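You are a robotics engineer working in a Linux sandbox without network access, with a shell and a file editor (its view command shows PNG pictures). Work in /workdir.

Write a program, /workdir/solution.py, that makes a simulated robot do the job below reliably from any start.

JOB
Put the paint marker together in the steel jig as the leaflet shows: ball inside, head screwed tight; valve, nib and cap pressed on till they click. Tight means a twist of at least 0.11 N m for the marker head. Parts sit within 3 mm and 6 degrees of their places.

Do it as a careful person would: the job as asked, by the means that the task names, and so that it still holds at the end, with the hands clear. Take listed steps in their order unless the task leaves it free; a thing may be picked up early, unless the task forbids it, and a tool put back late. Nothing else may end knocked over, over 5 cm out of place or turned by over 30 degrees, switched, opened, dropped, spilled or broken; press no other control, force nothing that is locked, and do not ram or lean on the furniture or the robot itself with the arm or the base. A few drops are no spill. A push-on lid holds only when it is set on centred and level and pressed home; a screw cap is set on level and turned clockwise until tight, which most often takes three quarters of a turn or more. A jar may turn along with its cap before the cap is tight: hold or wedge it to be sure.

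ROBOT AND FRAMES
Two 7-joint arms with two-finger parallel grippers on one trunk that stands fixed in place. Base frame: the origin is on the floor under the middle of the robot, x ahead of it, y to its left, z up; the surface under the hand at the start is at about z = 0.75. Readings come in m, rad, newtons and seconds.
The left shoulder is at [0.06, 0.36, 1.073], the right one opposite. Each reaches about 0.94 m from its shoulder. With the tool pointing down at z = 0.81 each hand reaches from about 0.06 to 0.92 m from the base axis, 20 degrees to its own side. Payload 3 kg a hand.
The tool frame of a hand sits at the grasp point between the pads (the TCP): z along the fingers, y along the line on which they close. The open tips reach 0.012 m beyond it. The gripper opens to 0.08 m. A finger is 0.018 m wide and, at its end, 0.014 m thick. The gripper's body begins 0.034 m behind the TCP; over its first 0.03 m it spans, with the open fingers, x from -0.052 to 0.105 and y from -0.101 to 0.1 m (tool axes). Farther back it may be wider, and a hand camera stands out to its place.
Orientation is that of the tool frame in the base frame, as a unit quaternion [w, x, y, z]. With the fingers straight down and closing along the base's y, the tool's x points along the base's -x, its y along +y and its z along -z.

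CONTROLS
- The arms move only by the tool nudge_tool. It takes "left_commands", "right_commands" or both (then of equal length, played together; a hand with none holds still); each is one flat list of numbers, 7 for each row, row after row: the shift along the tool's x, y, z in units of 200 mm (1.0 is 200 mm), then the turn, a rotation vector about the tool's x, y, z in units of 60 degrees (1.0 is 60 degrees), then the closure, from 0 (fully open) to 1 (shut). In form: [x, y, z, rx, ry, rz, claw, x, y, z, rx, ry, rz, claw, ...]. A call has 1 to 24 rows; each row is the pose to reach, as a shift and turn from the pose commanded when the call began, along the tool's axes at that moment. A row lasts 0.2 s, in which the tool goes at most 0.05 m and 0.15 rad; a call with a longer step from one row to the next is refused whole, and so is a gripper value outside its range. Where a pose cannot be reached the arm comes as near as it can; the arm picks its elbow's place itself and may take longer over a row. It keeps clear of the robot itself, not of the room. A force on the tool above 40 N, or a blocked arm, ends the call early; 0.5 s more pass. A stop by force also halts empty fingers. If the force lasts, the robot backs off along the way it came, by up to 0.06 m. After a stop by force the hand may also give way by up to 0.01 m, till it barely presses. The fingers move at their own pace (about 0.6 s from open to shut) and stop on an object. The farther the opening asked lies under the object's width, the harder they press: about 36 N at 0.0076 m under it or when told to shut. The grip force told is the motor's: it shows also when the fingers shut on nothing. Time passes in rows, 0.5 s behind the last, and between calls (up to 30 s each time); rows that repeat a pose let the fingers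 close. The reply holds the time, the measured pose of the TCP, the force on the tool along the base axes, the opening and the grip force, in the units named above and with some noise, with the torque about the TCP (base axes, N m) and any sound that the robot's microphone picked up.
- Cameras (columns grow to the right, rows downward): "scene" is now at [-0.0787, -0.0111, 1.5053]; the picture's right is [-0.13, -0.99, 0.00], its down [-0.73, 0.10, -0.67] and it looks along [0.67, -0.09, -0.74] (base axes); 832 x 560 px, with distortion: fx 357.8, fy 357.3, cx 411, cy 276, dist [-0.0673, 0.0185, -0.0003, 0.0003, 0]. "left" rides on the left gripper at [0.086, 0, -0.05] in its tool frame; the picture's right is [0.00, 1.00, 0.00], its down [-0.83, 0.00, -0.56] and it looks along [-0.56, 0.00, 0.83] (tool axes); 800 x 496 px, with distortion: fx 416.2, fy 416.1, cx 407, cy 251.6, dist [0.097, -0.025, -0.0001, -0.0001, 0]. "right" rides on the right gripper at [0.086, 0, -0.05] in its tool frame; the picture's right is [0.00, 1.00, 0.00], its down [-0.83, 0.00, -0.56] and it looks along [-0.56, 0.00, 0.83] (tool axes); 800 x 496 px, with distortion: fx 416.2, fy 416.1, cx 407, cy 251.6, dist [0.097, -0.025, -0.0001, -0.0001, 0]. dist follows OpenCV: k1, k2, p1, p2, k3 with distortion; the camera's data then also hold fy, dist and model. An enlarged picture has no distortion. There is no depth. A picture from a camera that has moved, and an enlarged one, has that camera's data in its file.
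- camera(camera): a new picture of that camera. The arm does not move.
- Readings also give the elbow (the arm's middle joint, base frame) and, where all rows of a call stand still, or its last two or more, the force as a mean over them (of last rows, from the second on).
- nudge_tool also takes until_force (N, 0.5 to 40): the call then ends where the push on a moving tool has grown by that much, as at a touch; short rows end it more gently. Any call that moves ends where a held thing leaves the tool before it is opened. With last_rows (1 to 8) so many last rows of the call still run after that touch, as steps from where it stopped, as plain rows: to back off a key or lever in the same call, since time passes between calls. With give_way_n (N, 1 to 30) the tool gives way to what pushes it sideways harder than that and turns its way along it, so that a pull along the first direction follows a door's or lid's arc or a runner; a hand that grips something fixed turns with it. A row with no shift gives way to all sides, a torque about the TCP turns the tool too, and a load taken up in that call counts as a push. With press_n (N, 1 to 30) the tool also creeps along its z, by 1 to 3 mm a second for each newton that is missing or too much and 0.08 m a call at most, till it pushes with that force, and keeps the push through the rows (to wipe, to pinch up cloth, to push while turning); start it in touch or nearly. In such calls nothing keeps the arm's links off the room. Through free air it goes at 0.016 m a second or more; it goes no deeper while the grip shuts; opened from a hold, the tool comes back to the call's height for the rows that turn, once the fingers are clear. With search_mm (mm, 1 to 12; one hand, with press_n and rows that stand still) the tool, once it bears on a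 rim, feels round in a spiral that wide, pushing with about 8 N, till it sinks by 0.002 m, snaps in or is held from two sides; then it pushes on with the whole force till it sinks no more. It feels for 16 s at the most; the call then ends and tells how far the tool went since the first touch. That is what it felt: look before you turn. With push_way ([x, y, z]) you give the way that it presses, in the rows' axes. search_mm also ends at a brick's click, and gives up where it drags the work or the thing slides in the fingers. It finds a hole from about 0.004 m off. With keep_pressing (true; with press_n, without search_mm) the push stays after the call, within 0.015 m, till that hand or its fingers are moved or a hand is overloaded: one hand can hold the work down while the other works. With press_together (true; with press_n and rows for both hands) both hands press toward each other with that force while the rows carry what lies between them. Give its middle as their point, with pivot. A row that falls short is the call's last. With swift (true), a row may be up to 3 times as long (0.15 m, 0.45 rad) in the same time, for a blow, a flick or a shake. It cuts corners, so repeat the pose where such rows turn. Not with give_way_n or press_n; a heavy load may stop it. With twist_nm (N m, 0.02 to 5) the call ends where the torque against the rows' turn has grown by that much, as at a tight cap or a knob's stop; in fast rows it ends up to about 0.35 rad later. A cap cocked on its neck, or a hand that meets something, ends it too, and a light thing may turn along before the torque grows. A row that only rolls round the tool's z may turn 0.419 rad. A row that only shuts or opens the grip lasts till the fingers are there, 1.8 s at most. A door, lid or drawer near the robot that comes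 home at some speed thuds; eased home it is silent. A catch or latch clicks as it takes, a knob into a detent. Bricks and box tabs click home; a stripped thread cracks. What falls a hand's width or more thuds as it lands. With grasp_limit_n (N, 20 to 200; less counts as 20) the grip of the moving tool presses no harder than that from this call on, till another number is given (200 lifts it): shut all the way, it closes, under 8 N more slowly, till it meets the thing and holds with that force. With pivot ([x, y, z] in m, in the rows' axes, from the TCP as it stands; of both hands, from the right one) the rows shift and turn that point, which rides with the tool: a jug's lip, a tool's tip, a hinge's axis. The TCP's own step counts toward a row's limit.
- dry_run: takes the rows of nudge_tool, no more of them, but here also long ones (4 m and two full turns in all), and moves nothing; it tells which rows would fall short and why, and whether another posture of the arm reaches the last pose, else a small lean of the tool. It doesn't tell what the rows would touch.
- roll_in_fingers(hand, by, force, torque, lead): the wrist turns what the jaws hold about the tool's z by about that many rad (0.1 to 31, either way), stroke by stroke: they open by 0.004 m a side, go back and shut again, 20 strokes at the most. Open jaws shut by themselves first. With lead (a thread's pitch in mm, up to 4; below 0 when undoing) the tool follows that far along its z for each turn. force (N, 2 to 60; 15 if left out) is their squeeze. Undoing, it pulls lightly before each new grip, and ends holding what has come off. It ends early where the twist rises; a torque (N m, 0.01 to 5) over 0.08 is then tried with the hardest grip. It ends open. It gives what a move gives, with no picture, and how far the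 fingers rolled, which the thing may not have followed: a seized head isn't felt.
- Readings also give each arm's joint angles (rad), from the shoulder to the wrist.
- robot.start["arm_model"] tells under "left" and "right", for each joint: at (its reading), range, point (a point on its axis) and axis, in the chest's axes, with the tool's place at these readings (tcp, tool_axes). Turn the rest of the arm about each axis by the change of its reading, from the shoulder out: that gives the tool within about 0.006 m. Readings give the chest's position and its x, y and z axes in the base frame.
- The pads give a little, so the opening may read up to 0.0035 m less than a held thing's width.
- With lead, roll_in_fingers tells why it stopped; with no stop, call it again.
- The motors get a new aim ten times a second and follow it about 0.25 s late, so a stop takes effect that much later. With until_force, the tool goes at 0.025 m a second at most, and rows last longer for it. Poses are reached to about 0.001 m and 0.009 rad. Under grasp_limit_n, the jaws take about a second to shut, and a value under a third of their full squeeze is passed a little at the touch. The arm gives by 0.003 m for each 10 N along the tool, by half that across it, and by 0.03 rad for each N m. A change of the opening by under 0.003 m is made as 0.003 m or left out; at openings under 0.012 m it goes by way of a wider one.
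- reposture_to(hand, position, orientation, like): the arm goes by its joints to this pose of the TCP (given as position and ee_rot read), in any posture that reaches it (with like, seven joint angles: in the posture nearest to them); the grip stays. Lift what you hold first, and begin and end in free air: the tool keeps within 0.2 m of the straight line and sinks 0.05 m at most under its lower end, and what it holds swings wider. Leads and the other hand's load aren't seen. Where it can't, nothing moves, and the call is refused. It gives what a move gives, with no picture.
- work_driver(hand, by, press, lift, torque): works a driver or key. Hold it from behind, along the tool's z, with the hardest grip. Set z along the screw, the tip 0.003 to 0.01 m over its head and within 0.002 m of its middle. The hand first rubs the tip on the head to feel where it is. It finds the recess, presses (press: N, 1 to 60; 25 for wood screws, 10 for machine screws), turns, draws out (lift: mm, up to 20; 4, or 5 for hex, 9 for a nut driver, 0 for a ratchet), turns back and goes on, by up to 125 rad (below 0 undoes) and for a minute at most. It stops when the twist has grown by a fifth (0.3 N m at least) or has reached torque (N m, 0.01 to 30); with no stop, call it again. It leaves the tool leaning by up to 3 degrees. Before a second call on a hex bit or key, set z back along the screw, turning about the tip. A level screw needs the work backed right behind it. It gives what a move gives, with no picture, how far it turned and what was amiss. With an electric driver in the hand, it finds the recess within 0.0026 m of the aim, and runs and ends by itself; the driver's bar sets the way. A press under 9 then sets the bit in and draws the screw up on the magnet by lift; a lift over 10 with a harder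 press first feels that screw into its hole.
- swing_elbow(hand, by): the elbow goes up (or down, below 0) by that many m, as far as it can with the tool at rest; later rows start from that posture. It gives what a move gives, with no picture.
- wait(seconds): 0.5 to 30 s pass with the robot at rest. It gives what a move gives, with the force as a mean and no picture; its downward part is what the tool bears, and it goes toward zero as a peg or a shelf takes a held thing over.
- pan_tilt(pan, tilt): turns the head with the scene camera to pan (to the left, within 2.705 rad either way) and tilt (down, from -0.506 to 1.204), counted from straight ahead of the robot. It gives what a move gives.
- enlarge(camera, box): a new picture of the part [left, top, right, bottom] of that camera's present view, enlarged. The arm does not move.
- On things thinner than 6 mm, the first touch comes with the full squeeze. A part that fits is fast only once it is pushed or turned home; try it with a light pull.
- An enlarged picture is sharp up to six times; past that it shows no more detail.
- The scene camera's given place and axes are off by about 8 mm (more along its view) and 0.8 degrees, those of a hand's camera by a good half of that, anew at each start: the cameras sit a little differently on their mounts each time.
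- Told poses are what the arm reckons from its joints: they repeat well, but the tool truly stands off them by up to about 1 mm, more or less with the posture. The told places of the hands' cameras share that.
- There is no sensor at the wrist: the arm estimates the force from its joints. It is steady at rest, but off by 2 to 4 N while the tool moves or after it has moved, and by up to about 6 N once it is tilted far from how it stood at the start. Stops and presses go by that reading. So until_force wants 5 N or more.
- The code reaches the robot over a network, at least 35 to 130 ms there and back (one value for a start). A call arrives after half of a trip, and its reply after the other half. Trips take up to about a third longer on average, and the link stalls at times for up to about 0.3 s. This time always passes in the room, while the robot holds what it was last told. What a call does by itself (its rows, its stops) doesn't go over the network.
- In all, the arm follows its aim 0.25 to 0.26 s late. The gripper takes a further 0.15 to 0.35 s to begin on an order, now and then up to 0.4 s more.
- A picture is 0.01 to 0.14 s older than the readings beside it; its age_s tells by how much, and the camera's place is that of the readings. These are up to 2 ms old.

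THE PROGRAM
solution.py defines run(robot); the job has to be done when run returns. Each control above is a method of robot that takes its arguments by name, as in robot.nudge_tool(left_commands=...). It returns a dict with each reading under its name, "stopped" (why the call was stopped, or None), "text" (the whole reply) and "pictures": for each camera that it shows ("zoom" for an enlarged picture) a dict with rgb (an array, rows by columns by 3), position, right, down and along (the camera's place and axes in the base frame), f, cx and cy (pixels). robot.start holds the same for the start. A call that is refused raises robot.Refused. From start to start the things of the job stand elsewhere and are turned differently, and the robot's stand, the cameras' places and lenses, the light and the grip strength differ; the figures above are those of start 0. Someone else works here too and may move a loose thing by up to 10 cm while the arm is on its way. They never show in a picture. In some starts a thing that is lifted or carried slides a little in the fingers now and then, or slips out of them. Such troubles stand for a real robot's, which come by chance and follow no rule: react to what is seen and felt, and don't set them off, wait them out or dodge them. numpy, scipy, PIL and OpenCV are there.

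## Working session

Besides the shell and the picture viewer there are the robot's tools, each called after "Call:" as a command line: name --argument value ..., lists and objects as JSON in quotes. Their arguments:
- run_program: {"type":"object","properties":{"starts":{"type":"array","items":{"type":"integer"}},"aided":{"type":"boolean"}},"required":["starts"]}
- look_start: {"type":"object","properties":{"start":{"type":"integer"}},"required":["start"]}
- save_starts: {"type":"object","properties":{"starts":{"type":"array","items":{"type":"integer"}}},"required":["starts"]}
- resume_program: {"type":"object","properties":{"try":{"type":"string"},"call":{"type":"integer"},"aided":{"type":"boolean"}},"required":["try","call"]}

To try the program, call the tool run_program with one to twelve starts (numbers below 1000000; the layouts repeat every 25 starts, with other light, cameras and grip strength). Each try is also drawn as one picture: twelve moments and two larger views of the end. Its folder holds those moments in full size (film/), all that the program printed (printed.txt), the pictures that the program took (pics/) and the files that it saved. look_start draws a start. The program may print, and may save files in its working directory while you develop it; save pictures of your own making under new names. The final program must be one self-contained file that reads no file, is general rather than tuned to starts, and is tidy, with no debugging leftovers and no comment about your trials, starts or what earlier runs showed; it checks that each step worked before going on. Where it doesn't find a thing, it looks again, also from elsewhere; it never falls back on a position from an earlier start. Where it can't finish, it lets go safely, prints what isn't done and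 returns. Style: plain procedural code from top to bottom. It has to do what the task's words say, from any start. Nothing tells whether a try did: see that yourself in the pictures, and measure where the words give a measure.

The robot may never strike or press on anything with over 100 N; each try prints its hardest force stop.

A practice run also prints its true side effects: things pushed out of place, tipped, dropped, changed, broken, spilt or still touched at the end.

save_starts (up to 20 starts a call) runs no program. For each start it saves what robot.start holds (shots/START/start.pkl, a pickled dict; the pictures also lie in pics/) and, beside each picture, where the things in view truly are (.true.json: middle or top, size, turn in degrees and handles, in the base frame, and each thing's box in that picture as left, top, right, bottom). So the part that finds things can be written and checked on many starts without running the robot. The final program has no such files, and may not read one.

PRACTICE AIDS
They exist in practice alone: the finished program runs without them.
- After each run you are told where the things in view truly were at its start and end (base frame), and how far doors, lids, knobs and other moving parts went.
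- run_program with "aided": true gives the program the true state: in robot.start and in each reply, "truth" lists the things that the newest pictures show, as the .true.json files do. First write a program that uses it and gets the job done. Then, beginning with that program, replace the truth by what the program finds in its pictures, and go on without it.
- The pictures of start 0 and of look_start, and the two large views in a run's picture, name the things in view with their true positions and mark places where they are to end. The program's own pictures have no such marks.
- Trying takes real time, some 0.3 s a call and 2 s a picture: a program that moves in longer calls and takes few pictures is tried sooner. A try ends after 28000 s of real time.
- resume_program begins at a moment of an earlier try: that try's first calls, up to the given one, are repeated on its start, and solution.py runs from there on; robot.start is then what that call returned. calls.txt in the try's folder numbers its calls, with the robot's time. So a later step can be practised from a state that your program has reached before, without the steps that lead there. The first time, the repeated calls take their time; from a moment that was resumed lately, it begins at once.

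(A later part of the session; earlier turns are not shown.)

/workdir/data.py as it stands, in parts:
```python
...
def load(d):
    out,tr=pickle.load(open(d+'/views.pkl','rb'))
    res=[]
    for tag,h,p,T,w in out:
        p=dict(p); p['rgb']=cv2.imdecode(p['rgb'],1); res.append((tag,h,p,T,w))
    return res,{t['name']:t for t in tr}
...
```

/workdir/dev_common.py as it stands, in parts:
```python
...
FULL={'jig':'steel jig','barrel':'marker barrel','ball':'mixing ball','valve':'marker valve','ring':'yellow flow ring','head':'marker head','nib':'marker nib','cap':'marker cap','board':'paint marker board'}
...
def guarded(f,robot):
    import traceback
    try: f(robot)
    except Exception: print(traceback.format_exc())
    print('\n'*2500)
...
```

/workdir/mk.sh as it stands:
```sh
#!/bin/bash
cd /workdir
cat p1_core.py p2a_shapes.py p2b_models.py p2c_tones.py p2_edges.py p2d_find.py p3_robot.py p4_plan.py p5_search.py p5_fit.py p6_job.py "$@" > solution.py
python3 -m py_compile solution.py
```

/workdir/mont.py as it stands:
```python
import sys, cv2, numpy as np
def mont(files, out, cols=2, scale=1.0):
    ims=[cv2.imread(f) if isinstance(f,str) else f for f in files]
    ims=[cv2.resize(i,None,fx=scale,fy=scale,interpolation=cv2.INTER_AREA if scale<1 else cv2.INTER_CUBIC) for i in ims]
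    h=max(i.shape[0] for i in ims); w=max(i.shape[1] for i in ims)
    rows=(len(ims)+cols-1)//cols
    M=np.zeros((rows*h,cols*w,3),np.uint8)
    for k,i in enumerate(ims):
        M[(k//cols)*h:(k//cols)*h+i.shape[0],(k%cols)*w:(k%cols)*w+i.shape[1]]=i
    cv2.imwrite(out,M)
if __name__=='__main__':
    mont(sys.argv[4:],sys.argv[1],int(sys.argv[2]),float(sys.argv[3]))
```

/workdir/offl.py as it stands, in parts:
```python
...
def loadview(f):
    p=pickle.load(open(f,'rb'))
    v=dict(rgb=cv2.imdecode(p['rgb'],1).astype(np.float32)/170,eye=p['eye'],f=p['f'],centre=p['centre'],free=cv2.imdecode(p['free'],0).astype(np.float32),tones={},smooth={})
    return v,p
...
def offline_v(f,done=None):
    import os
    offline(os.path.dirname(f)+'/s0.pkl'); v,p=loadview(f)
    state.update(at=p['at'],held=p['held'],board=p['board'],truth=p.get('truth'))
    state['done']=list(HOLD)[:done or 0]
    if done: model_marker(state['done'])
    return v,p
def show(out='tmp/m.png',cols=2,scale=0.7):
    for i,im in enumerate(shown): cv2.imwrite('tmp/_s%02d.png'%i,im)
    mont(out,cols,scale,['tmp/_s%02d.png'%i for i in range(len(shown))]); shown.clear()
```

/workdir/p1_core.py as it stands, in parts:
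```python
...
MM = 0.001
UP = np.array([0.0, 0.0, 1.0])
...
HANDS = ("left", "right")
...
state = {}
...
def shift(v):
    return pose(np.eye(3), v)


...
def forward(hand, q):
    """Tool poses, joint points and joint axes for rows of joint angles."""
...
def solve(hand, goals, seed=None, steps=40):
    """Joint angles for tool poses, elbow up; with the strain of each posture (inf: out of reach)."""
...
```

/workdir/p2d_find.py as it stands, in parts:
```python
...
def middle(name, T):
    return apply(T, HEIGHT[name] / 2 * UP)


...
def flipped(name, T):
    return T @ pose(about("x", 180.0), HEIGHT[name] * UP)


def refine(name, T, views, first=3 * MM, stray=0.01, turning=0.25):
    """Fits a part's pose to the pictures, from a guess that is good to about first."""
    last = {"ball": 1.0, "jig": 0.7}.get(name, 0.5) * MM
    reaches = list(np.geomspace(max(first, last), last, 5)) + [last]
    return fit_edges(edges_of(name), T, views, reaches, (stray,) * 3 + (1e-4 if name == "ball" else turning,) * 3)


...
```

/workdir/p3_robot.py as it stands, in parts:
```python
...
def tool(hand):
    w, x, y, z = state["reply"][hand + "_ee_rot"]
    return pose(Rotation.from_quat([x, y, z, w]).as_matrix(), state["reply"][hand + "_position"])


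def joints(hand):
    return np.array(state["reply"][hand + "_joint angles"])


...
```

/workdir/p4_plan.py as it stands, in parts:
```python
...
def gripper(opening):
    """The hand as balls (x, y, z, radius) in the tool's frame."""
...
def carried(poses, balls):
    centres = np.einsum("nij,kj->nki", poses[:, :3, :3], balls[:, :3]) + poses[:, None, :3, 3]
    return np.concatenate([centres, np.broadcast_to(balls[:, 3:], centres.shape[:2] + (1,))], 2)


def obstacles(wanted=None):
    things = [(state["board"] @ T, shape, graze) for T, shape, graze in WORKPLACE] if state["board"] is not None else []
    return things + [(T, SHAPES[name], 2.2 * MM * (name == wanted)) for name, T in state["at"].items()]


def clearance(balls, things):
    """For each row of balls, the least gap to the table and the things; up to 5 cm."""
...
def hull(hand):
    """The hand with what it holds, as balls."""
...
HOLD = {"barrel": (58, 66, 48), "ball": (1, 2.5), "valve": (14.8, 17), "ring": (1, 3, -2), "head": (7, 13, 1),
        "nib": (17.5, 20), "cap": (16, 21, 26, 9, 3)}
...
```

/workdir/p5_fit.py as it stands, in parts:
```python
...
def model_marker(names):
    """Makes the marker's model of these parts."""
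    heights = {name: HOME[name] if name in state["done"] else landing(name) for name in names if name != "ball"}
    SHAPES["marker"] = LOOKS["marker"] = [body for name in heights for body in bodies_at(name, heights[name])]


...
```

```bash
cd /workdir && sed -i "s/mont(out,cols,scale,\['tmp\/_s%02d.png'%i for i in range(len(shown))\])/mont(['tmp\/_s%02d.png'%i for i in range(len(shown))],out,cols,scale)/" offl.py; python3 mont.py tmp/m.png 3 0.62 runs/025_start30/d048* runs/025_start44/d006* runs/025_start44/d026* runs/025_start41/d134* runs/025_start41/d136* $(ls runs/025_start41/d*cap* | tail -3 | head -1)  $(ls runs/025_start40/d*board* | tail -1) $(ls runs/025_start46/d*board* | tail -1) $(ls runs/025_start46/d*head* | tail -1); ls runs/025_start41/d*cap* | tail -3
```

```text
runs/025_start41/d132_cap.jpg
runs/025_start41/d134_cap.jpg
runs/025_start41/d136_cap.jpg
```

View /workdir/tmp/m.png

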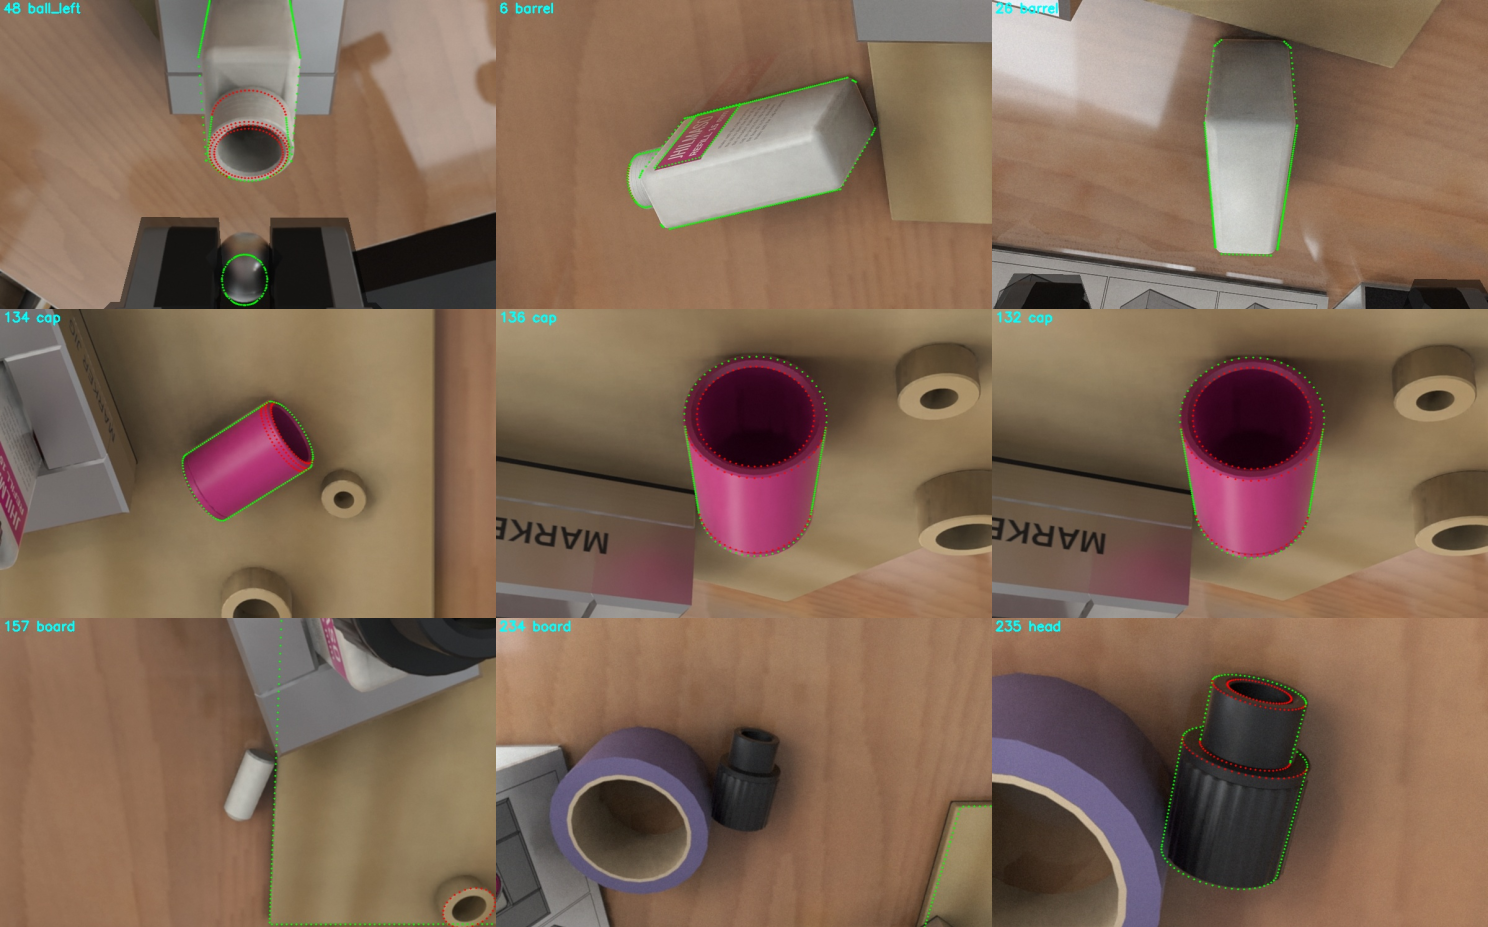

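```bash
cd /workdir && python3 - <<'E'
import pickle,glob
p=pickle.load(open(glob.glob('runs/025_start41/v134*')[0],'rb'))
print(p['truth']['marker cap'],p['call'])
import collections,re
print(collections.Counter(re.sub(r'.*/v\d+_|.pkl','',f) for f in glob.glob('runs/025_*/v*.pkl')))
E
du -sh runs; df -h . | tail -1
```

```text
{'name': 'marker cap', 'centre': [0.79, 0.119, 0.773], 'size': [0.029, 0.029, 0.043], 'yaw': -143.0, 'tilt': 90, 'foot_top_z': [0.754, 0.791], 'call': 587} 587
Counter({'tile': 316, 'board': 187, 'nib': 174, 'cap': 170, 'jig': 159, 'head': 151, 'ring': 93, 'valve': 92, 'ball': 88, 'barrel': 82, 'ball_left': 38, 'nib_right': 37, 'barrel_right': 28, 'nib_left': 28, 'barrel_left': 27, 'ring_right': 26, 'valve_left': 26, 'ring_left': 24, 'valve_right': 24, 'neck': 21, 'head_right': 21, 'head_left': 19, 'ball_right': 14, 'cap_right': 12, 'barrel_on': 11, 'head_on': 11, 'cap_left': 11, 'valve_on': 10, 'ring_on': 10, 'above': 8, 'nib_on': 6, 'cap_on': 5, 'runs/025_start38/valve': 1, 'runs/025_start41/valve': 1, 'runs/025_start39/valve': 1, 'runs/025_start46/valve': 1, 'runs/025_start49/valve': 1, 'runs/025_start48/valve': 1, 'runs/025_start37/valve': 1, 'runs/025_start42/valve': 1, 'runs/025_start45/valve': 1, 'runs/025_start40/valve': 1})
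3.7G	runs
/dev/vda        252G  5.4G   76G   7% /
```

```bash
cd /workdir && cat > t22.py <<'E'
exec(open('offl.py').read())
import sys,os,re
from multiprocessing import Pool
def job(f):
    name=re.sub(r'.*/v\d+_|.pkl','',f); v,p=loadview(f); t=p['truth'].get(FULL[name])
    T0=p['poses'][0]
    if t is None or np.linalg.norm(middle(name,T0)-t['centre'])>0.025 or t['tilt']<30: return None
    A=refine(name,T0,[v],2*MM); fl=flipped(name,T0)
    B=max([refine(name,shift(k*MM*fl[:3,2])@fl,[v],4*MM) for k in ((0,14) if name=='barrel' else (0,))],key=lambda x:x[1])
    return dict(f=f,name=name,t=t,fits=[A,B],far=np.linalg.norm(v['eye'][:3,3]-T0[:3,3]))
fs=[]; seen=set()
for f in sorted(glob.glob('runs/%s_*/v*.pkl'%sys.argv[1])):
    name=re.sub(r'.*/v\d+_|.pkl','',f)
    if name in('barrel','nib','cap'):
        p=pickle.load(open(f,'rb')); key=(os.path.dirname(f),name,tuple(np.round(p['eye'][:3,3]/0.03)),tuple(np.round(middle(name,p['poses'][0])/0.03)))
        if key not in seen: seen.add(key); fs.append(f)
with Pool(2) as P: R=[r for r in P.map(job,fs) if r]
pickle.dump(R,open('tmp/flip%s.pkl'%sys.argv[1],'wb')); print(len(fs),len(R))
E
OMP_NUM_THREADS=1 python3 t22.py 025; grep -v '^$' runs/025_start45/printed.txt | grep -v 'seen .* 1 sup' | cut -c1-150 | grep -A75 -m1 'nib choose'
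```

```text
111 88
nib choose right (17.5, -90, -2.5, 0) 2.14
   board moved [-1.31 -2.64]
   seen nib 2 sup 0.80 col 0.98 [0.51 0.85 0.85 0.53 0.85 0.3  0.85 0.55 0.54] [697.9  -69.74 757.54] ax [ 1.    0.04 -0.  ] err [-0.1   0.26 -0.46] t
   then (17.5, -90, -2.5, 0) 2.75
   gripped r [707.  -69.4 764.2] F [1.8 2.4 0.2] w 13.8
   goal [706.91 -69.35 763.76] span 15.0
   watched True
      sight left 0.52 0.72 base [-0.37  2.05  2.15] part [ 1.09  0.02 -1.06] 0.5
      fused [ 1.01 -0.01 -1.02] [0.24 0.09 0.04]
      sight right 0.51 0.24 base [ 0.54  0.89 -0.17] part [12.71 -0.45  1.57] 0.3
      sight left 0.51 0.63 base [-0.63  1.3   2.46] part [-13.2    0.38  -2.19] 1.0
      fused [-8.3   2.73  3.18] [-0.59  0.07 -0.02]
         0.0 0.6 136.3  F 0 0 0.0
         0.4 0.3 136.2  F -1 0 5.3
         0.5 0.1 136.1  F -1 0 10.8
   JAM
      sight right 0.58 0.07 base [-1.96  0.32  1.55] part [-0.06  0.08 -0.08] 0.1
      sight left 0.45 0.39 base [-0.86  1.34  2.79] part [ 0.38 -0.15 -6.81] 1.1
      fused [ 1.11  1.38 -5.52] [0.16 0.25 0.03]
      sight right 0.56 0.08 base [-0.53 -0.11  0.12] part [-0.2  -0.52 -0.09] 0.1
      sight left 0.48 0.44 base [-0.89  1.21  2.57] part [-0.12 -1.53  0.36] 20.1
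      fused [-5.1  1.7  2.4] [19.24 -2.45 -0.79]
         0.1 0.2 136.2  F 0 0 0.0
         0.9 0.7 136.1  F 0 -1 7.2
         1.1 0.3 136.1  F -0 -2 11.9
      #485 nudge_tool ['the right tool went since the first touch: [0.0006, 0.0001, 0.0]']
         0.2 -0.6 136.2  F 0 0 0.0
         0.7 -0.2 135.9  F -2 0 5.3
         0.7 0.1 135.7  F -2 -1 10.7
   JAM
      sight right 0.49 0.16 base [0.98 0.54 0.32] part [-1.21  0.59 -1.19] 9.7
      sight left 0.38 0.30 base [0.06 1.22 1.82] part [-1.35  0.72  4.57] 0.7
      fused [-1.82 -1.04  3.42] [-0.59  0.2  -0.06]
      sight right 0.50 0.20 base [1.28 0.98 0.01] part [-0.67 -0.81 -1.  ] 9.8
      sight left 0.37 0.24 base [0.53 1.6  1.04] part [-0.28 -0.15  1.11] 0.4
   set down nib [ 629.91 -111.79  757.5 ] [0.87 0.5  0.  ] -26.6
      #501 reposture_to ['heard: thud']
      #504 nudge_tool ["stopped in row 4 (right hand): the force on the tool changed by as much as was asked; the commanded pose now lies on the row's
   down r [ 633.8 -106.2  766.1] F [ 1.4  1.5 -2.1] w 13.8
   goal [ 633.28 -106.64  756.32]
nib choose right (17.5, -75, -5, 0) 2.49
   board moved [ 0.   -3.04]
   seen nib 2 sup 0.80 col 0.98 [0.86 0.58 0.55 0.47 0.42 0.75 0.86 0.58 0.58] [ 624.46 -111.2   757.53] ax [0.88 0.48 0.  ] err [ 0.46 -0.2  -0.47] t
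   then (17.5, -75, -5, 0) 2.09
   gripped r [ 634.5 -105.3  765.3] F [ 1.6  3.6 -3.5] w 13.8
   goal [ 634.92 -105.5   766.17] span 15.0
      sight right 0.24 0.78 base [ 0.39 -0.23  0.1 ] part [-0.74  0.17 -0.68] 0.7
   watched True
      sight right 0.20 0.78 base [ 0.33  1.95 -1.1 ] part [-0.03  0.    0.  ] 0.1
      sight left 0.03 0.58 base [-0.31 -0.07  0.44] part [ 0.19  0.37 -0.33] 0.5
   set down nib [ 549.77 -114.82  757.5 ] [0.87 0.5  0.  ] -26.9
      #559 nudge_tool ["stopped in row 11 (right hand): the force on the tool changed by as much as was asked; the commanded pose now lies on the row'
   down r [ 560.9 -108.8  799.8] F [ 1.7  2.5 -2.9] w 13.8
   goal [ 560.29 -108.79  766.23]
nib choose right (17.5, -30, -2.5, 0) 1.47
   board moved [0.23 1.27]
   seen nib 2 sup 0.55 col 0.78 [0.13 0.07 0.21 0.12 0.16 0.1  0.21 0.17 0.19] [ 547.49 -119.75  787.74] ax [-0.84 -0.47 -0.29] err [-1.51 -0.75 -2.26
nib choose left (17.5, -90, 0, 0) 2.19
   board moved [0.05 1.37]
   seen nib 2 sup 0.86 col 0.95 [0.28 0.28 0.25 0.19 0.29 0.27 0.63 0.88 0.32] [ 549.4  -118.5   788.95] ax [0.84 0.47 0.27] err [ 0.4   0.5  -1.05] t
nib choose right (17.5, -30, 0, 0) 1.48
   board moved [-0.17 -1.67]
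   seen nib 2 sup 0.59 col 0.89 [0.33 0.36 0.26 0.29 0.35 0.29 0.93 0.69 0.34] [ 548.74 -119.29  788.17] ax [0.84 0.47 0.28] err [-0.26 -0.29 -1.83] t
   then (17.5, -30, 0, 0) 1.05
      #622 nudge_tool ["stopped in row 21 (right hand): the force on the tool changed by as much as was asked; the commanded pose now lies on the row'
   NOT TAKEN r [ 563.9 -111.1  798.2] F [ 1.4  1.3 -1.9] w 23.8
nib choose right (17.5, -30, 0, 0) 1.45
   board moved [-0.11  0.11]
   seen nib 2 sup 0.77 col 0.90 [0.33 0.29 0.37 0.26 0.35 0.3  0.93 0.69 0.34] [ 547.42 -119.71  788.75] ax [0.85 0.45 0.27] err [-0.58  0.29 -1.25] t
   then (17.5, -30, 0, 0) 1.06
   gripped r [ 558.7 -112.1  796.8] F [ 4.2  0.8 19.6] w 13.4
   goal [ 559.96 -112.98  794.73] span 15.0
      sight right 0.04 0.80 base [ 0.64 -0.25 -1.39] part [ 3.4   0.65 -8.91] 3.6
   watched True
      sight right 0.04 0.80 base [ 0.64 -0.6  -1.18] part [ 3.39  0.63 -8.92] 3.4
      sight left 0.03 0.19 base [ 0.07  0.09 -0.06] part [ 2.71 -1.68 -9.89] 0.6
```

```bash
cd /workdir && python3 mont.py tmp/m.png 3 0.62 $(ls runs/025_start45/d*nib_* | head -7); ls runs/025_start45/film | head -20; sed -n '486,504p' runs/025_start45/calls.txt | tr '\n' ';'
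```

```text
00_0s.png
01_56s.png
02_101s.png
03_161s.png
04_256s.png
05_406s.png
06_557s.png
07_764s.png
08_945s.png
09_1164s.png
10_1437s.png
11_1767s.png
486 765.6 s nudge_tool;487 766.8 s nudge_tool;488 768.0 s nudge_tool;489 769.2 s nudge_tool;490 770.2 s nudge_tool;491 770.2 s enlarge;492 772.4 s enlarge;493 775.3 s nudge_tool;494 776.3 s nudge_tool;495 777.3 s nudge_tool;496 777.6 s enlarge;497 779.1 s enlarge;498 786.6 s reposture_to;499 788.6 s reposture_to;500 789.9 s nudge_tool;501 794.7 s reposture_to;502 796.5 s nudge_tool;503 801.3 s nudge_tool;504 802.8 s nudge_tool;
```

View /workdir/tmp/m.png

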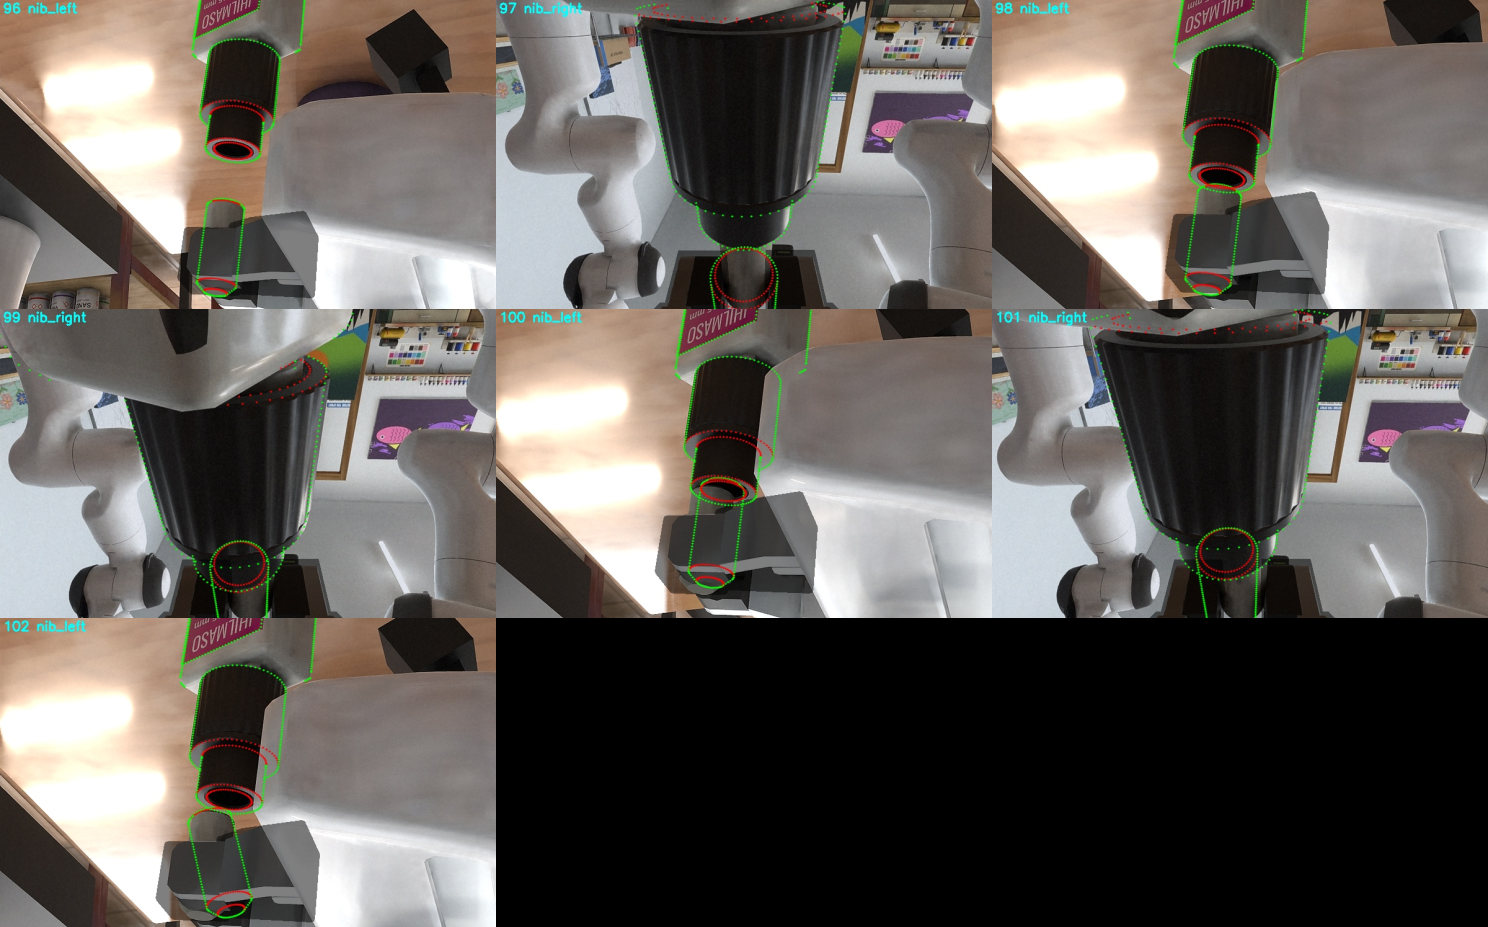

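```bash
cd /workdir && cat >> offl.py <<'E'
def setq(h,q):
    T=forward(h,q[None])[0][0]; x,y,z,ww=Rotation.from_matrix(T[:3,:3]).as_quat()
    state['reply'].update({h+'_joint angles':q,h+'_position':T[:3,3],h+'_ee_rot':[ww,x,y,z]})
def sett(h,T,w=None):
    setq(h,solve(h,T[None])[0][0])
    if w is not None: state['reply'][h+'_grip_width']=w
E
cat > t23.py <<'E'
exec(open('offl.py').read())
f=sorted(glob.glob('runs/025_start45/v*nib_left.pkl'))[5]; print(f)
v,p=offline_v(f,5); sett('right',p['tools']['right'],0.0138)
print(tool('right')[:3,3],tool('right')[:3,2],state['at']['marker'][:3,2],state['at']['marker'][:3,3],joints('right'))
b=hull('right')
for dz in (0,0.02,0.04,0.06,0.08,0.1,0.15): print(dz,clearance(carried((shift(dz*UP)@tool('right'))[None],b),obstacles()),clearance(carried((shift(dz*UP)@tool('right'))[None],gripper(0.014)),obstacles()))
E
python3 t23.py; python3 mont.py tmp/m.png 2 0.8 runs/025_start45/film/07* runs/025_start45/film/08*
```

```text
runs/025_start45/v106_nib_left.pkl
[0.45 0.02 0.93] [-0.9   0.05 -0.43] [-0.12 -0.    0.99] [0.47 0.03 0.77] [ 0.49  0.76  0.08  1.45  0.54  1.91 -2.59]
0 [0.01] [0.02]
0.02 [0.03] [0.04]
0.04 [0.05] [0.05]
0.06 [0.05] [0.05]
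0.08 [0.05] [0.05]
0.1 [0.05] [0.05]
0.15 [0.05] [0.05]
```

View /workdir/tmp/m.png

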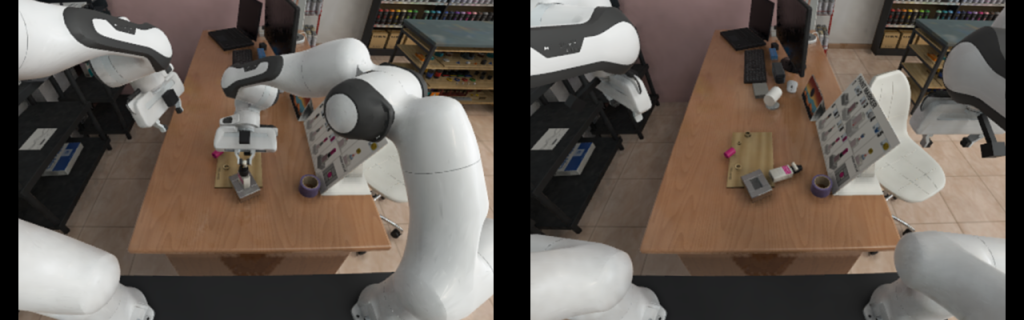

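```bash
cd /workdir && cat >> dev_common.py <<'E'
def restore_v(robot,f,done):
    import os
    state.update(pickle.load(open(os.path.dirname(f)+'/s0.pkl','rb'))); p=pickle.load(open(f,'rb'))
    state.update(robot=robot,reply=robot.start,at=p['at'],held=p['held'],board=p['board'],done=list(HOLD)[:done],nshow=500)
    state['closure']={h:1.0*(h in p['held']) for h in HANDS}
    model_marker(state['done'])
E
cat > ex8.py <<'E'
def main(robot):
    restore_v(robot,'/workdir/runs/025_start45/v106_nib_left.pkl',5)
    print(tool('right'),joints('right'))
    pickle.dump(robot.start['right_joint angles'],open('q.pkl','wb'))
def run(robot): guarded(main,robot)
E
./mk.sh dev_common.py ex8.py
```

```text
(no output)
```

Call:
resume_program --try "025_start45" --call 500

```text
start 45: the program ran to its end; ended at 790 s after 0 calls; force stops 0; side effects: marker nib is still touched; picture: runs/026_start45/film.png
truly, at the start (base frame, m): steel jig middle [0.473, 0.028, 0.776], turned -153.0 degrees; marker barrel middle [0.773, -0.036, 0.807], turned -81.0 degrees; mixing ball middle [0.721, 0.024, 0.764], turned -98.0 degrees; yellow flow ring middle [0.539, 0.135, 0.762], turned 173.0 degrees; marker valve middle [0.662, 0.089, 0.771], turned 1.0 degrees; marker head middle [0.863, 0.2, 0.766], turned 42.0 degrees; marker nib middle [0.698, -0.07, 0.758], turned 92.0 degrees; marker cap middle [0.64, 0.139, 0.772], turned 54.0 degrees; purple tape roll middle [0.468, -0.211, 0.772], turned 0.0 degrees; paint marker leaflet middle [0.65, -0.348, 0.883], turned -180.0 degrees; paint marker board middle [0.63, 0.05, 0.761], turned 180.0 degrees
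truly, at the end (base frame, m): steel jig middle [0.471, 0.027, 0.775], turned -154.0 degrees; marker barrel middle [0.465, 0.025, 0.874], turned 26.0 degrees; mixing ball middle [0.466, 0.028, 0.835], turned 131.0 degrees; yellow flow ring middle [0.459, 0.024, 0.93], turned 163.0 degrees; marker valve middle [0.459, 0.024, 0.925], turned -160.0 degrees; marker head middle [0.458, 0.023, 0.934], turned 26.0 degrees; marker nib middle [0.45, 0.023, 0.968], turned -171.0 degrees; marker cap middle [0.643, 0.139, 0.772], turned 54.0 degrees; paint marker board middle [0.633, 0.05, 0.761], turned 180.0 degrees; purple tape roll middle [0.468, -0.211, 0.772], turned 0.0 degrees; paint marker leaflet middle [0.65, -0.348, 0.883], turned -180.0 degrees
```

Call:
resume_program --try "025_start45" --call 501

```text
start 45: the program ran to its end; ended at 795 s after 0 calls; force stops 0; side effects: marker nib is still touched; picture: runs/027_start45/film.png
truly, at the start (base frame, m): steel jig middle [0.473, 0.028, 0.776], turned -153.0 degrees; marker barrel middle [0.773, -0.036, 0.807], turned -81.0 degrees; mixing ball middle [0.721, 0.024, 0.764], turned -98.0 degrees; yellow flow ring middle [0.539, 0.135, 0.762], turned 173.0 degrees; marker valve middle [0.662, 0.089, 0.771], turned 1.0 degrees; marker head middle [0.863, 0.2, 0.766], turned 42.0 degrees; marker nib middle [0.698, -0.07, 0.758], turned 92.0 degrees; marker cap middle [0.64, 0.139, 0.772], turned 54.0 degrees; purple tape roll middle [0.468, -0.211, 0.772], turned 0.0 degrees; paint marker leaflet middle [0.65, -0.348, 0.883], turned -180.0 degrees; paint marker board middle [0.63, 0.05, 0.761], turned 180.0 degrees
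truly, at the end (base frame, m): steel jig middle [0.471, 0.027, 0.775], turned -154.0 degrees; marker barrel middle [0.533, -0.072, 0.77], turned 23.0 degrees; marker head middle [0.556, -0.128, 0.766], turned 23.0 degrees; marker nib middle [0.623, -0.112, 0.976], turned 177.0 degrees; marker cap middle [0.643, 0.139, 0.772], turned 54.0 degrees; paint marker board middle [0.633, 0.05, 0.761], turned 180.0 degrees; paint marker leaflet middle [0.65, -0.348, 0.883], turned -180.0 degrees; purple tape roll middle [0.468, -0.211, 0.772], turned 0.0 degrees; webcam middle [1.008, -0.051, 0.794], turned 0.0 degrees; desk calendar middle [0.995, -0.265, 0.814], turned 4.0 degrees
```

```bash
cd /workdir && cat > ana2.py <<'E'
import glob,re,sys,collections,numpy as np
S=collections.defaultdict(list)
for d in sorted(sum((glob.glob('runs/%s_start*'%r) for r in sys.argv[1:]),[])):
    cur=None
    for l in open(d+'/printed.txt'):
        m=re.match(r'(\w+) choose (\w+) \((.*?)\)',l)
        if m: cur=[m[1],m[2],m[3]]
        m=re.match(r'\s+then \((.*?)\)',l)
        if m and cur: cur[2]=m[1]
        m=re.match(r'\s+sight (\w+) ([\d.]+) ([\d.]+) base \[(.*?)\] part \[(.*?)\] ([\d.]+)',l)
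        if m:
            own=m[1]==cur[1]; b=np.array(m[4].split(),float); p=np.array(m[5].split(),float)
            S[cur[0],own].append((float(m[2]),float(m[3]),np.linalg.norm(b),np.linalg.norm(p),float(m[6])))
            if (np.linalg.norm(p)>3.5 or float(m[6])>5 or np.linalg.norm(b)>4 or float(m[2])<0.25 or float(m[3])<0.33) and 'start45' not in d and 'start30' not in d: print(d[5:],cur,'own' if own else 'side',l.strip()[11:])
for k in sorted(S):
    a=np.array(S[k]); print(k,len(a),'base sup',np.percentile(a[:,0],[5,50]).round(2),'part sup',np.percentile(a[:,1],[5,50]).round(2),'base mv',np.percentile(a[:,2],[50,90]).round(1),'part mv',np.percentile(a[:,3],[50,90]).round(1),'ang',np.percentile(a[:,4],[50,90]).round(1))
E
python3 ana2.py 023 025
```

```text
023_start0 ['cap', 'left', '16, -40, -2.5, 0'] side  0.55 0.69 base [-0.88  0.05 -1.91] part [0.78 3.69 0.15] 1.0
023_start0 ['cap', 'left', '16, -40, -2.5, 0'] side  0.55 0.71 base [-0.34 -0.03 -1.64] part [1.69 4.28 0.29] 0.9
023_start22 ['nib', 'left', '17.5, -40, -7.5, 0'] own 0.37 0.23 base [-0.24  0.    1.15] part [8.86 4.08 0.92] 0.9
023_start22 ['nib', 'left', '17.5, -40, -7.5, 0'] own 0.36 0.24 base [-0.23  0.07  0.18] part [-12.44  -5.9   -0.6 ] 0.5
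023_start22 ['nib', 'left', '17.5, -40, -7.5, 0'] own 0.36 0.30 base [ 0.28 -0.24  0.23] part [-3.36 -1.68 -0.33] 0.6
023_start22 ['nib', 'left', '17.5, -40, -7.5, 0'] side  0.47 0.61 base [ 1.95  1.68 -0.68] part [ 3.   -0.98  1.89] 0.2
025_start37 ['barrel', 'right', '58, 0, 0, 0'] side 0.65 0.47 base [-0.44 -1.78  3.85] part [-0.13 -0.58  0.47] 0.3
025_start37 ['valve', 'right', '14.8, 15, 2.5, 0'] side 0.13 0.71 base [-1.41  0.6   0.54] part [ 0.16 -1.65  2.58] 0.6
025_start37 ['valve', 'right', '14.8, 15, 2.5, 0'] side 0.14 0.70 base [-0.79  0.37  1.66] part [ 0.16 -1.37  2.28] 0.6
025_start37 ['head', 'right', '7, -40, -2.5, 0'] own  0.46 0.51 base [ 0.11 -0.05 -0.2 ] part [-4.75  1.   -1.56] 0.8
025_start38 ['valve', 'left', '14.8, 0, 0, 0'] own 0.24 0.68 base [0.18 0.03 0.24] part [-0.4  -0.16  0.01] 1.4
025_start39 ['head', 'right', '7, -40, -2.5, 0'] side 0.50 0.51 base [2.   1.06 0.14] part [ 0.24 -4.15 -0.61] 1.0
025_start39 ['nib', 'left', '17.5, -40, -7.5, 0'] own 0.45 0.32 base [-0.66 -0.33  0.62] part [ 0.14  0.41 -0.91] 1.5
025_start39 ['nib', 'left', '17.5, -40, -7.5, 0'] own 0.46 0.32 base [0.49 0.01 0.12] part [-2.33 -2.66  0.36] 0.2
025_start40 ['barrel', 'left', '58, 0, 0, 90'] side  0.53 0.30 base [1.99 0.02 1.18] part [0.36 0.51 0.57] 0.2
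025_start40 ['ball', 'right', '1, 0, 0, 0'] own  0.23 1.00 base [ 0.31 -0.44 -0.67] part [0. 0. 0.] 0.0
025_start40 ['ball', 'right', '1, 0, 0, 0'] own  0.19 1.00 base [ 0.3  -0.08  0.46] part [0. 0. 0.] 0.0
025_start40 ['ball', 'right', '1, 0, 0, 0'] own  0.24 1.00 base [ 0.39  0.03 -0.25] part [0. 0. 0.] 0.0
025_start40 ['ball', 'right', '1, 0, 0, 0'] own  0.24 1.00 base [0.03 0.15 0.3 ] part [0. 0. 0.] 0.0
025_start41 ['nib', 'right', '17.5, -40, -7.5, 0'] own  0.50 0.38 base [-0.75 -0.96 -0.8 ] part [ 3.78  1.89 -1.04] 0.4
025_start41 ['nib', 'right', '17.5, -40, -7.5, 0'] side 0.38 0.30 base [-0.27  0.82 -0.41] part [-3.55 -1.2   0.15] 0.8
025_start41 ['nib', 'right', '17.5, -40, -7.5, 0'] own  0.45 0.36 base [-0.29 -0.17  0.03] part [ 3.25  1.65 -0.31] 0.7
025_start41 ['nib', 'right', '17.5, -40, -7.5, 0'] side 0.41 0.34 base [ 1.46  0.15 -0.69] part [-3.32 -2.41  0.34] 0.7
025_start42 ['valve', 'right', '14.8, 0, 0, 0'] own  0.21 0.74 base [ 2.83 -0.26  0.64] part [-1.59  0.01 -3.07] 1.5
025_start42 ['valve', 'right', '14.8, 0, 0, 0'] own  0.20 0.76 base [ 2.75 -0.07  0.71] part [-1.61 -0.09 -3.12] 1.5
025_start42 ['head', 'right', '7, -40, 0, 0'] own  0.49 0.99 base [-1.34  0.68  0.06] part [-4.15  3.69  0.19] 1.2
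025_start42 ['head', 'right', '7, -40, 0, 0'] side 0.53 0.43 base [ 0.21  0.31 -0.87] part [-3.58  3.52 -0.82] 3.4
025_start42 ['head', 'right', '7, -40, 0, 0'] own  0.49 0.97 base [ 0.6  -0.04  0.3 ] part [ 3.57 -2.93  0.22] 1.9
025_start46 ['barrel', 'left', '58, -40, -2.5, 90'] side  0.51 0.30 base [-0.76 -0.29  0.12] part [-1.51 -0.2   0.73] 1.7
025_start46 ['barrel', 'left', '58, -40, -2.5, 90'] side  0.52 0.30 base [-0.84  0.07  0.32] part [-1.02  0.16  0.3 ] 1.0
025_start48 ['cap', 'right', '16, -60, -2.5, 0'] side 0.34 0.78 base [-0.18 -0.53  0.86] part [-0.32 -3.22 -1.41] 1.1
025_start49 ['cap', 'left', '16, -75, 0, 0'] side  0.51 0.68 base [-0.44 -0.81 -1.04] part [-2.83  3.05  0.87] 1.1
('ball', True) 58 base sup [0.19 0.3 ] part sup [1. 1.] base mv [1.1 2.1] part mv [0. 0.] ang [0. 0.]
('barrel', False) 26 base sup [0.51 0.69] part sup [0.3  0.41] base mv [1.6 2.5] part mv [1.  1.6] ang [0.8 1.5]
('barrel', True) 39 base sup [0.52 0.63] part sup [0.42 0.54] base mv [0.5 1.6] part mv [0.9 2.3] ang [0.5 1.1]
('cap', False) 14 base sup [0.33 0.45] part sup [0.57 0.67] base mv [1.8 2.4] part mv [1.9 4.1] ang [1.  1.7]
('cap', True) 19 base sup [0.33 0.49] part sup [0.59 0.78] base mv [1.  1.6] part mv [0.7 1.8] ang [0.5 1. ]
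('head', False) 20 base sup [0.42 0.47] part sup [0.43 0.48] base mv [2.  2.8] part mv [1.4 3.5] ang [1.4 2.3]
('head', True) 30 base sup [0.   0.46] part sup [0.5 0.6] base mv [0.6 2.1] part mv [1.2 5.1] ang [0.4 1.5]
('nib', False) 30 base sup [0.03 0.42] part sup [0.22 0.48] base mv [2. 3.] part mv [1.8 7.2] ang [0.5 1.1]
('nib', True) 45 base sup [0.03 0.42] part sup [0.17 0.56] base mv [0.9 2. ] part mv [1.4 7.5] ang [0.5 2. ]
('ring', False) 24 base sup [0.5  0.56] part sup [0.44 0.65] base mv [2.  2.9] part mv [1.1 2. ] ang [0.6 1. ]
('ring', True) 36 base sup [0.48 0.53] part sup [0.64 0.71] base mv [0.6 1.7] part mv [0.6 1.9] ang [0.6 1.6]
('valve', False) 24 base sup [0.17 0.4 ] part sup [0.58 0.68] base mv [1.9 3.1] part mv [1.  2.7] ang [1.2 2.1]
('valve', True) 36 base sup [0.23 0.38] part sup [0.61 0.68] base mv [0.5 2.7] part mv [0.7 2.2] ang [1.  1.6]
```

```bash
cd /workdir && python3 mont.py tmp/m.png 3 0.6 $(ls runs/023_start22/d*nib_left* | head -2) $(ls runs/023_start22/d*nib_right* | head -1) $(ls runs/025_start41/d*nib_right* | sed -n 2p) $(ls runs/025_start42/d*head_right* | sed -n 1,2p) $(ls runs/025_start42/d*valve_right* | sed -n 2p) $(ls runs/025_start37/d*valve_left* | sed -n 1p)  $(ls runs/025_start40/d*ball_right* | sed -n 2p)
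```

```text
(no output)
```

View /workdir/tmp/m.png

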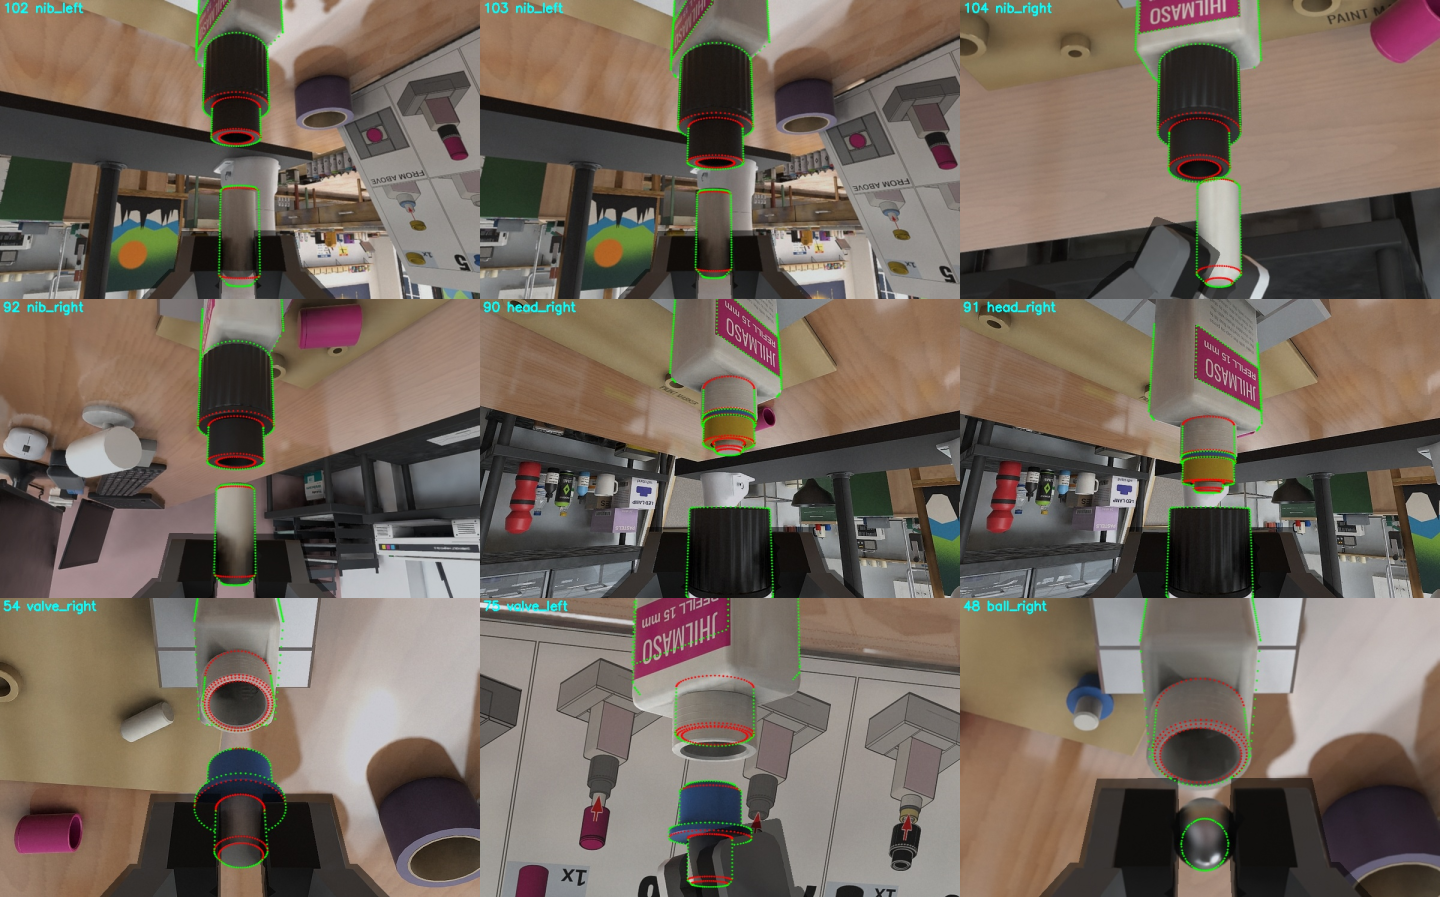

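```bash
cd /workdir && cat > ana3.py <<'E'
import glob,pickle,sys,numpy as np,os
for d in sorted(glob.glob('runs/%s_start*'%sys.argv[1])):
    if len(sys.argv)>2 and d.split('start')[1] not in sys.argv[2:]: continue
    last={}; out=[]
    for f in sorted(glob.glob(d+'/v[0-9]*.pkl')):
        p=pickle.load(open(f,'rb')); held=[h[0] for h in p['held'].values()]
        for n,t in (p['truth'] or {}).items():
            k=n.split()[-1]; c=np.array(t['centre'])
            if k in held: last[n]=None; continue
            if last.get(n) is not None and np.linalg.norm(c-last[n][0])>0.0035 and c[2]<0.81 and k not in('leaflet',): out.append('%s %s@%s-%s'%(k,((c-last[n][0])*1000).round().astype(int).tolist(),last[n][1],t.get('call')))
            if last.get(n) is None or np.linalg.norm(c-last[n][0])>0.0035: last[n]=[c,t.get('call')]
            else: last[n][1]=t.get('call')
    print(d[9:],'; '.join(out[:9]))
E
python3 ana3.py 025; grep -v '^$' runs/025_start46/printed.txt | grep -v 'seen .* 1 sup' | cut -c1-150 | grep -A42 -m1 'barrel choose' | tail -32 | awk 'NR<8 || NR>16'
```

```text
start30 
start37 ball [1, 4, 0]@381-399; ball [-3, -2, 0]@477-495
start38 barrel [58, 56, -39]@101-118; head [327, 277, -8]@101-118
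start39 ball [3, -2, 0]@292-309; head [-116, 182, -8]@328-348; head [-5, -284, 0]@364-390; nib [-177, 68, 0]@482-501
start40 ball [-14, -33, -8]@58-73; cap [0, 4, -1]@292-316; nib [4, -121, -7]@488-499
start41 ball [-3, -3, 0]@383-396
start42 ring [-10, -54, 0]@287-303; ball [1, -4, 0]@352-370
start44 
start45 barrel [66, -100, -49]@497-517; ball [75, -131, -15]@497-517; ring [96, -151, -108]@497-517; valve [92, -146, -102]@497-517; head [97, -155, -112]@497-517; barrel [-2, -5, 0]@650-665; ball [-3, -5, 0]@650-665; ring [-2, -6, 0]@650-665; valve [-3, -5, 0]@650-665
start46 barrel [-465, 172, 0]@93-120; head [-48, -125, -8]@158-181; ball [2, -3, 0]@429-448
start48 valve [52, 19, 0]@233-247; head [-168, 43, -2]@404-430; ball [3, -2, 0]@494-511; nib [5, 155, -8]@547-570
start49 head [3, 2, -1]@393-407
   board moved [-0.99  0.32]
   seen barrel 2 sup 0.65 col 0.93 [0.75 0.24 0.49 0.19 0.15 0.16 0.75 0.47 0.47] [390.92  -9.67 764.49] ax [-0.5  -0.87  0.  ] err [-0.08 -0.67  0.49
   then (58, -40, -2.5, 90) 1.36
   gripped l [379.2 -30.4 770.1] F [-3.   1.8 -3.1] w 45.4
   goal [379.16 -30.41 769.49] span 46.0
      sight left 0.64 0.69 base [ 0.67  1.45 -0.93] part [ 1.65 -0.96 -0.58] 0.6
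   watched True
         -0.3 0.4 21.7  F -1 1 2.0
         0.3 -0.5 19.5  F -2 1 0.9
         0.4 -0.5 17.6  F -1 0 1.5
         -0.2 -0.1 15.4  F -1 -0 2.9
         -0.4 0.1 13.5  F -1 -1 3.2
         -0.1 0.2 11.3  F -2 3 3.5
         0.5 0.4 9.2  F -2 2 2.9
         -0.8 0.5 6.9  F 0 -0 1.5
         -0.2 0.5 5.1  F 0 0 2.4
         0.0 0.4 3.3  F 0 0 3.2
         -0.1 0.3 0.9  F -1 0 2.4
         -0.3 0.2 0.7  F -2 1 5.4
      shows barrel left 77 0.95
NOTE neck -0.04
SAVED barrel 190
ball choose left (1, 0, 0, 0) 1.39
```

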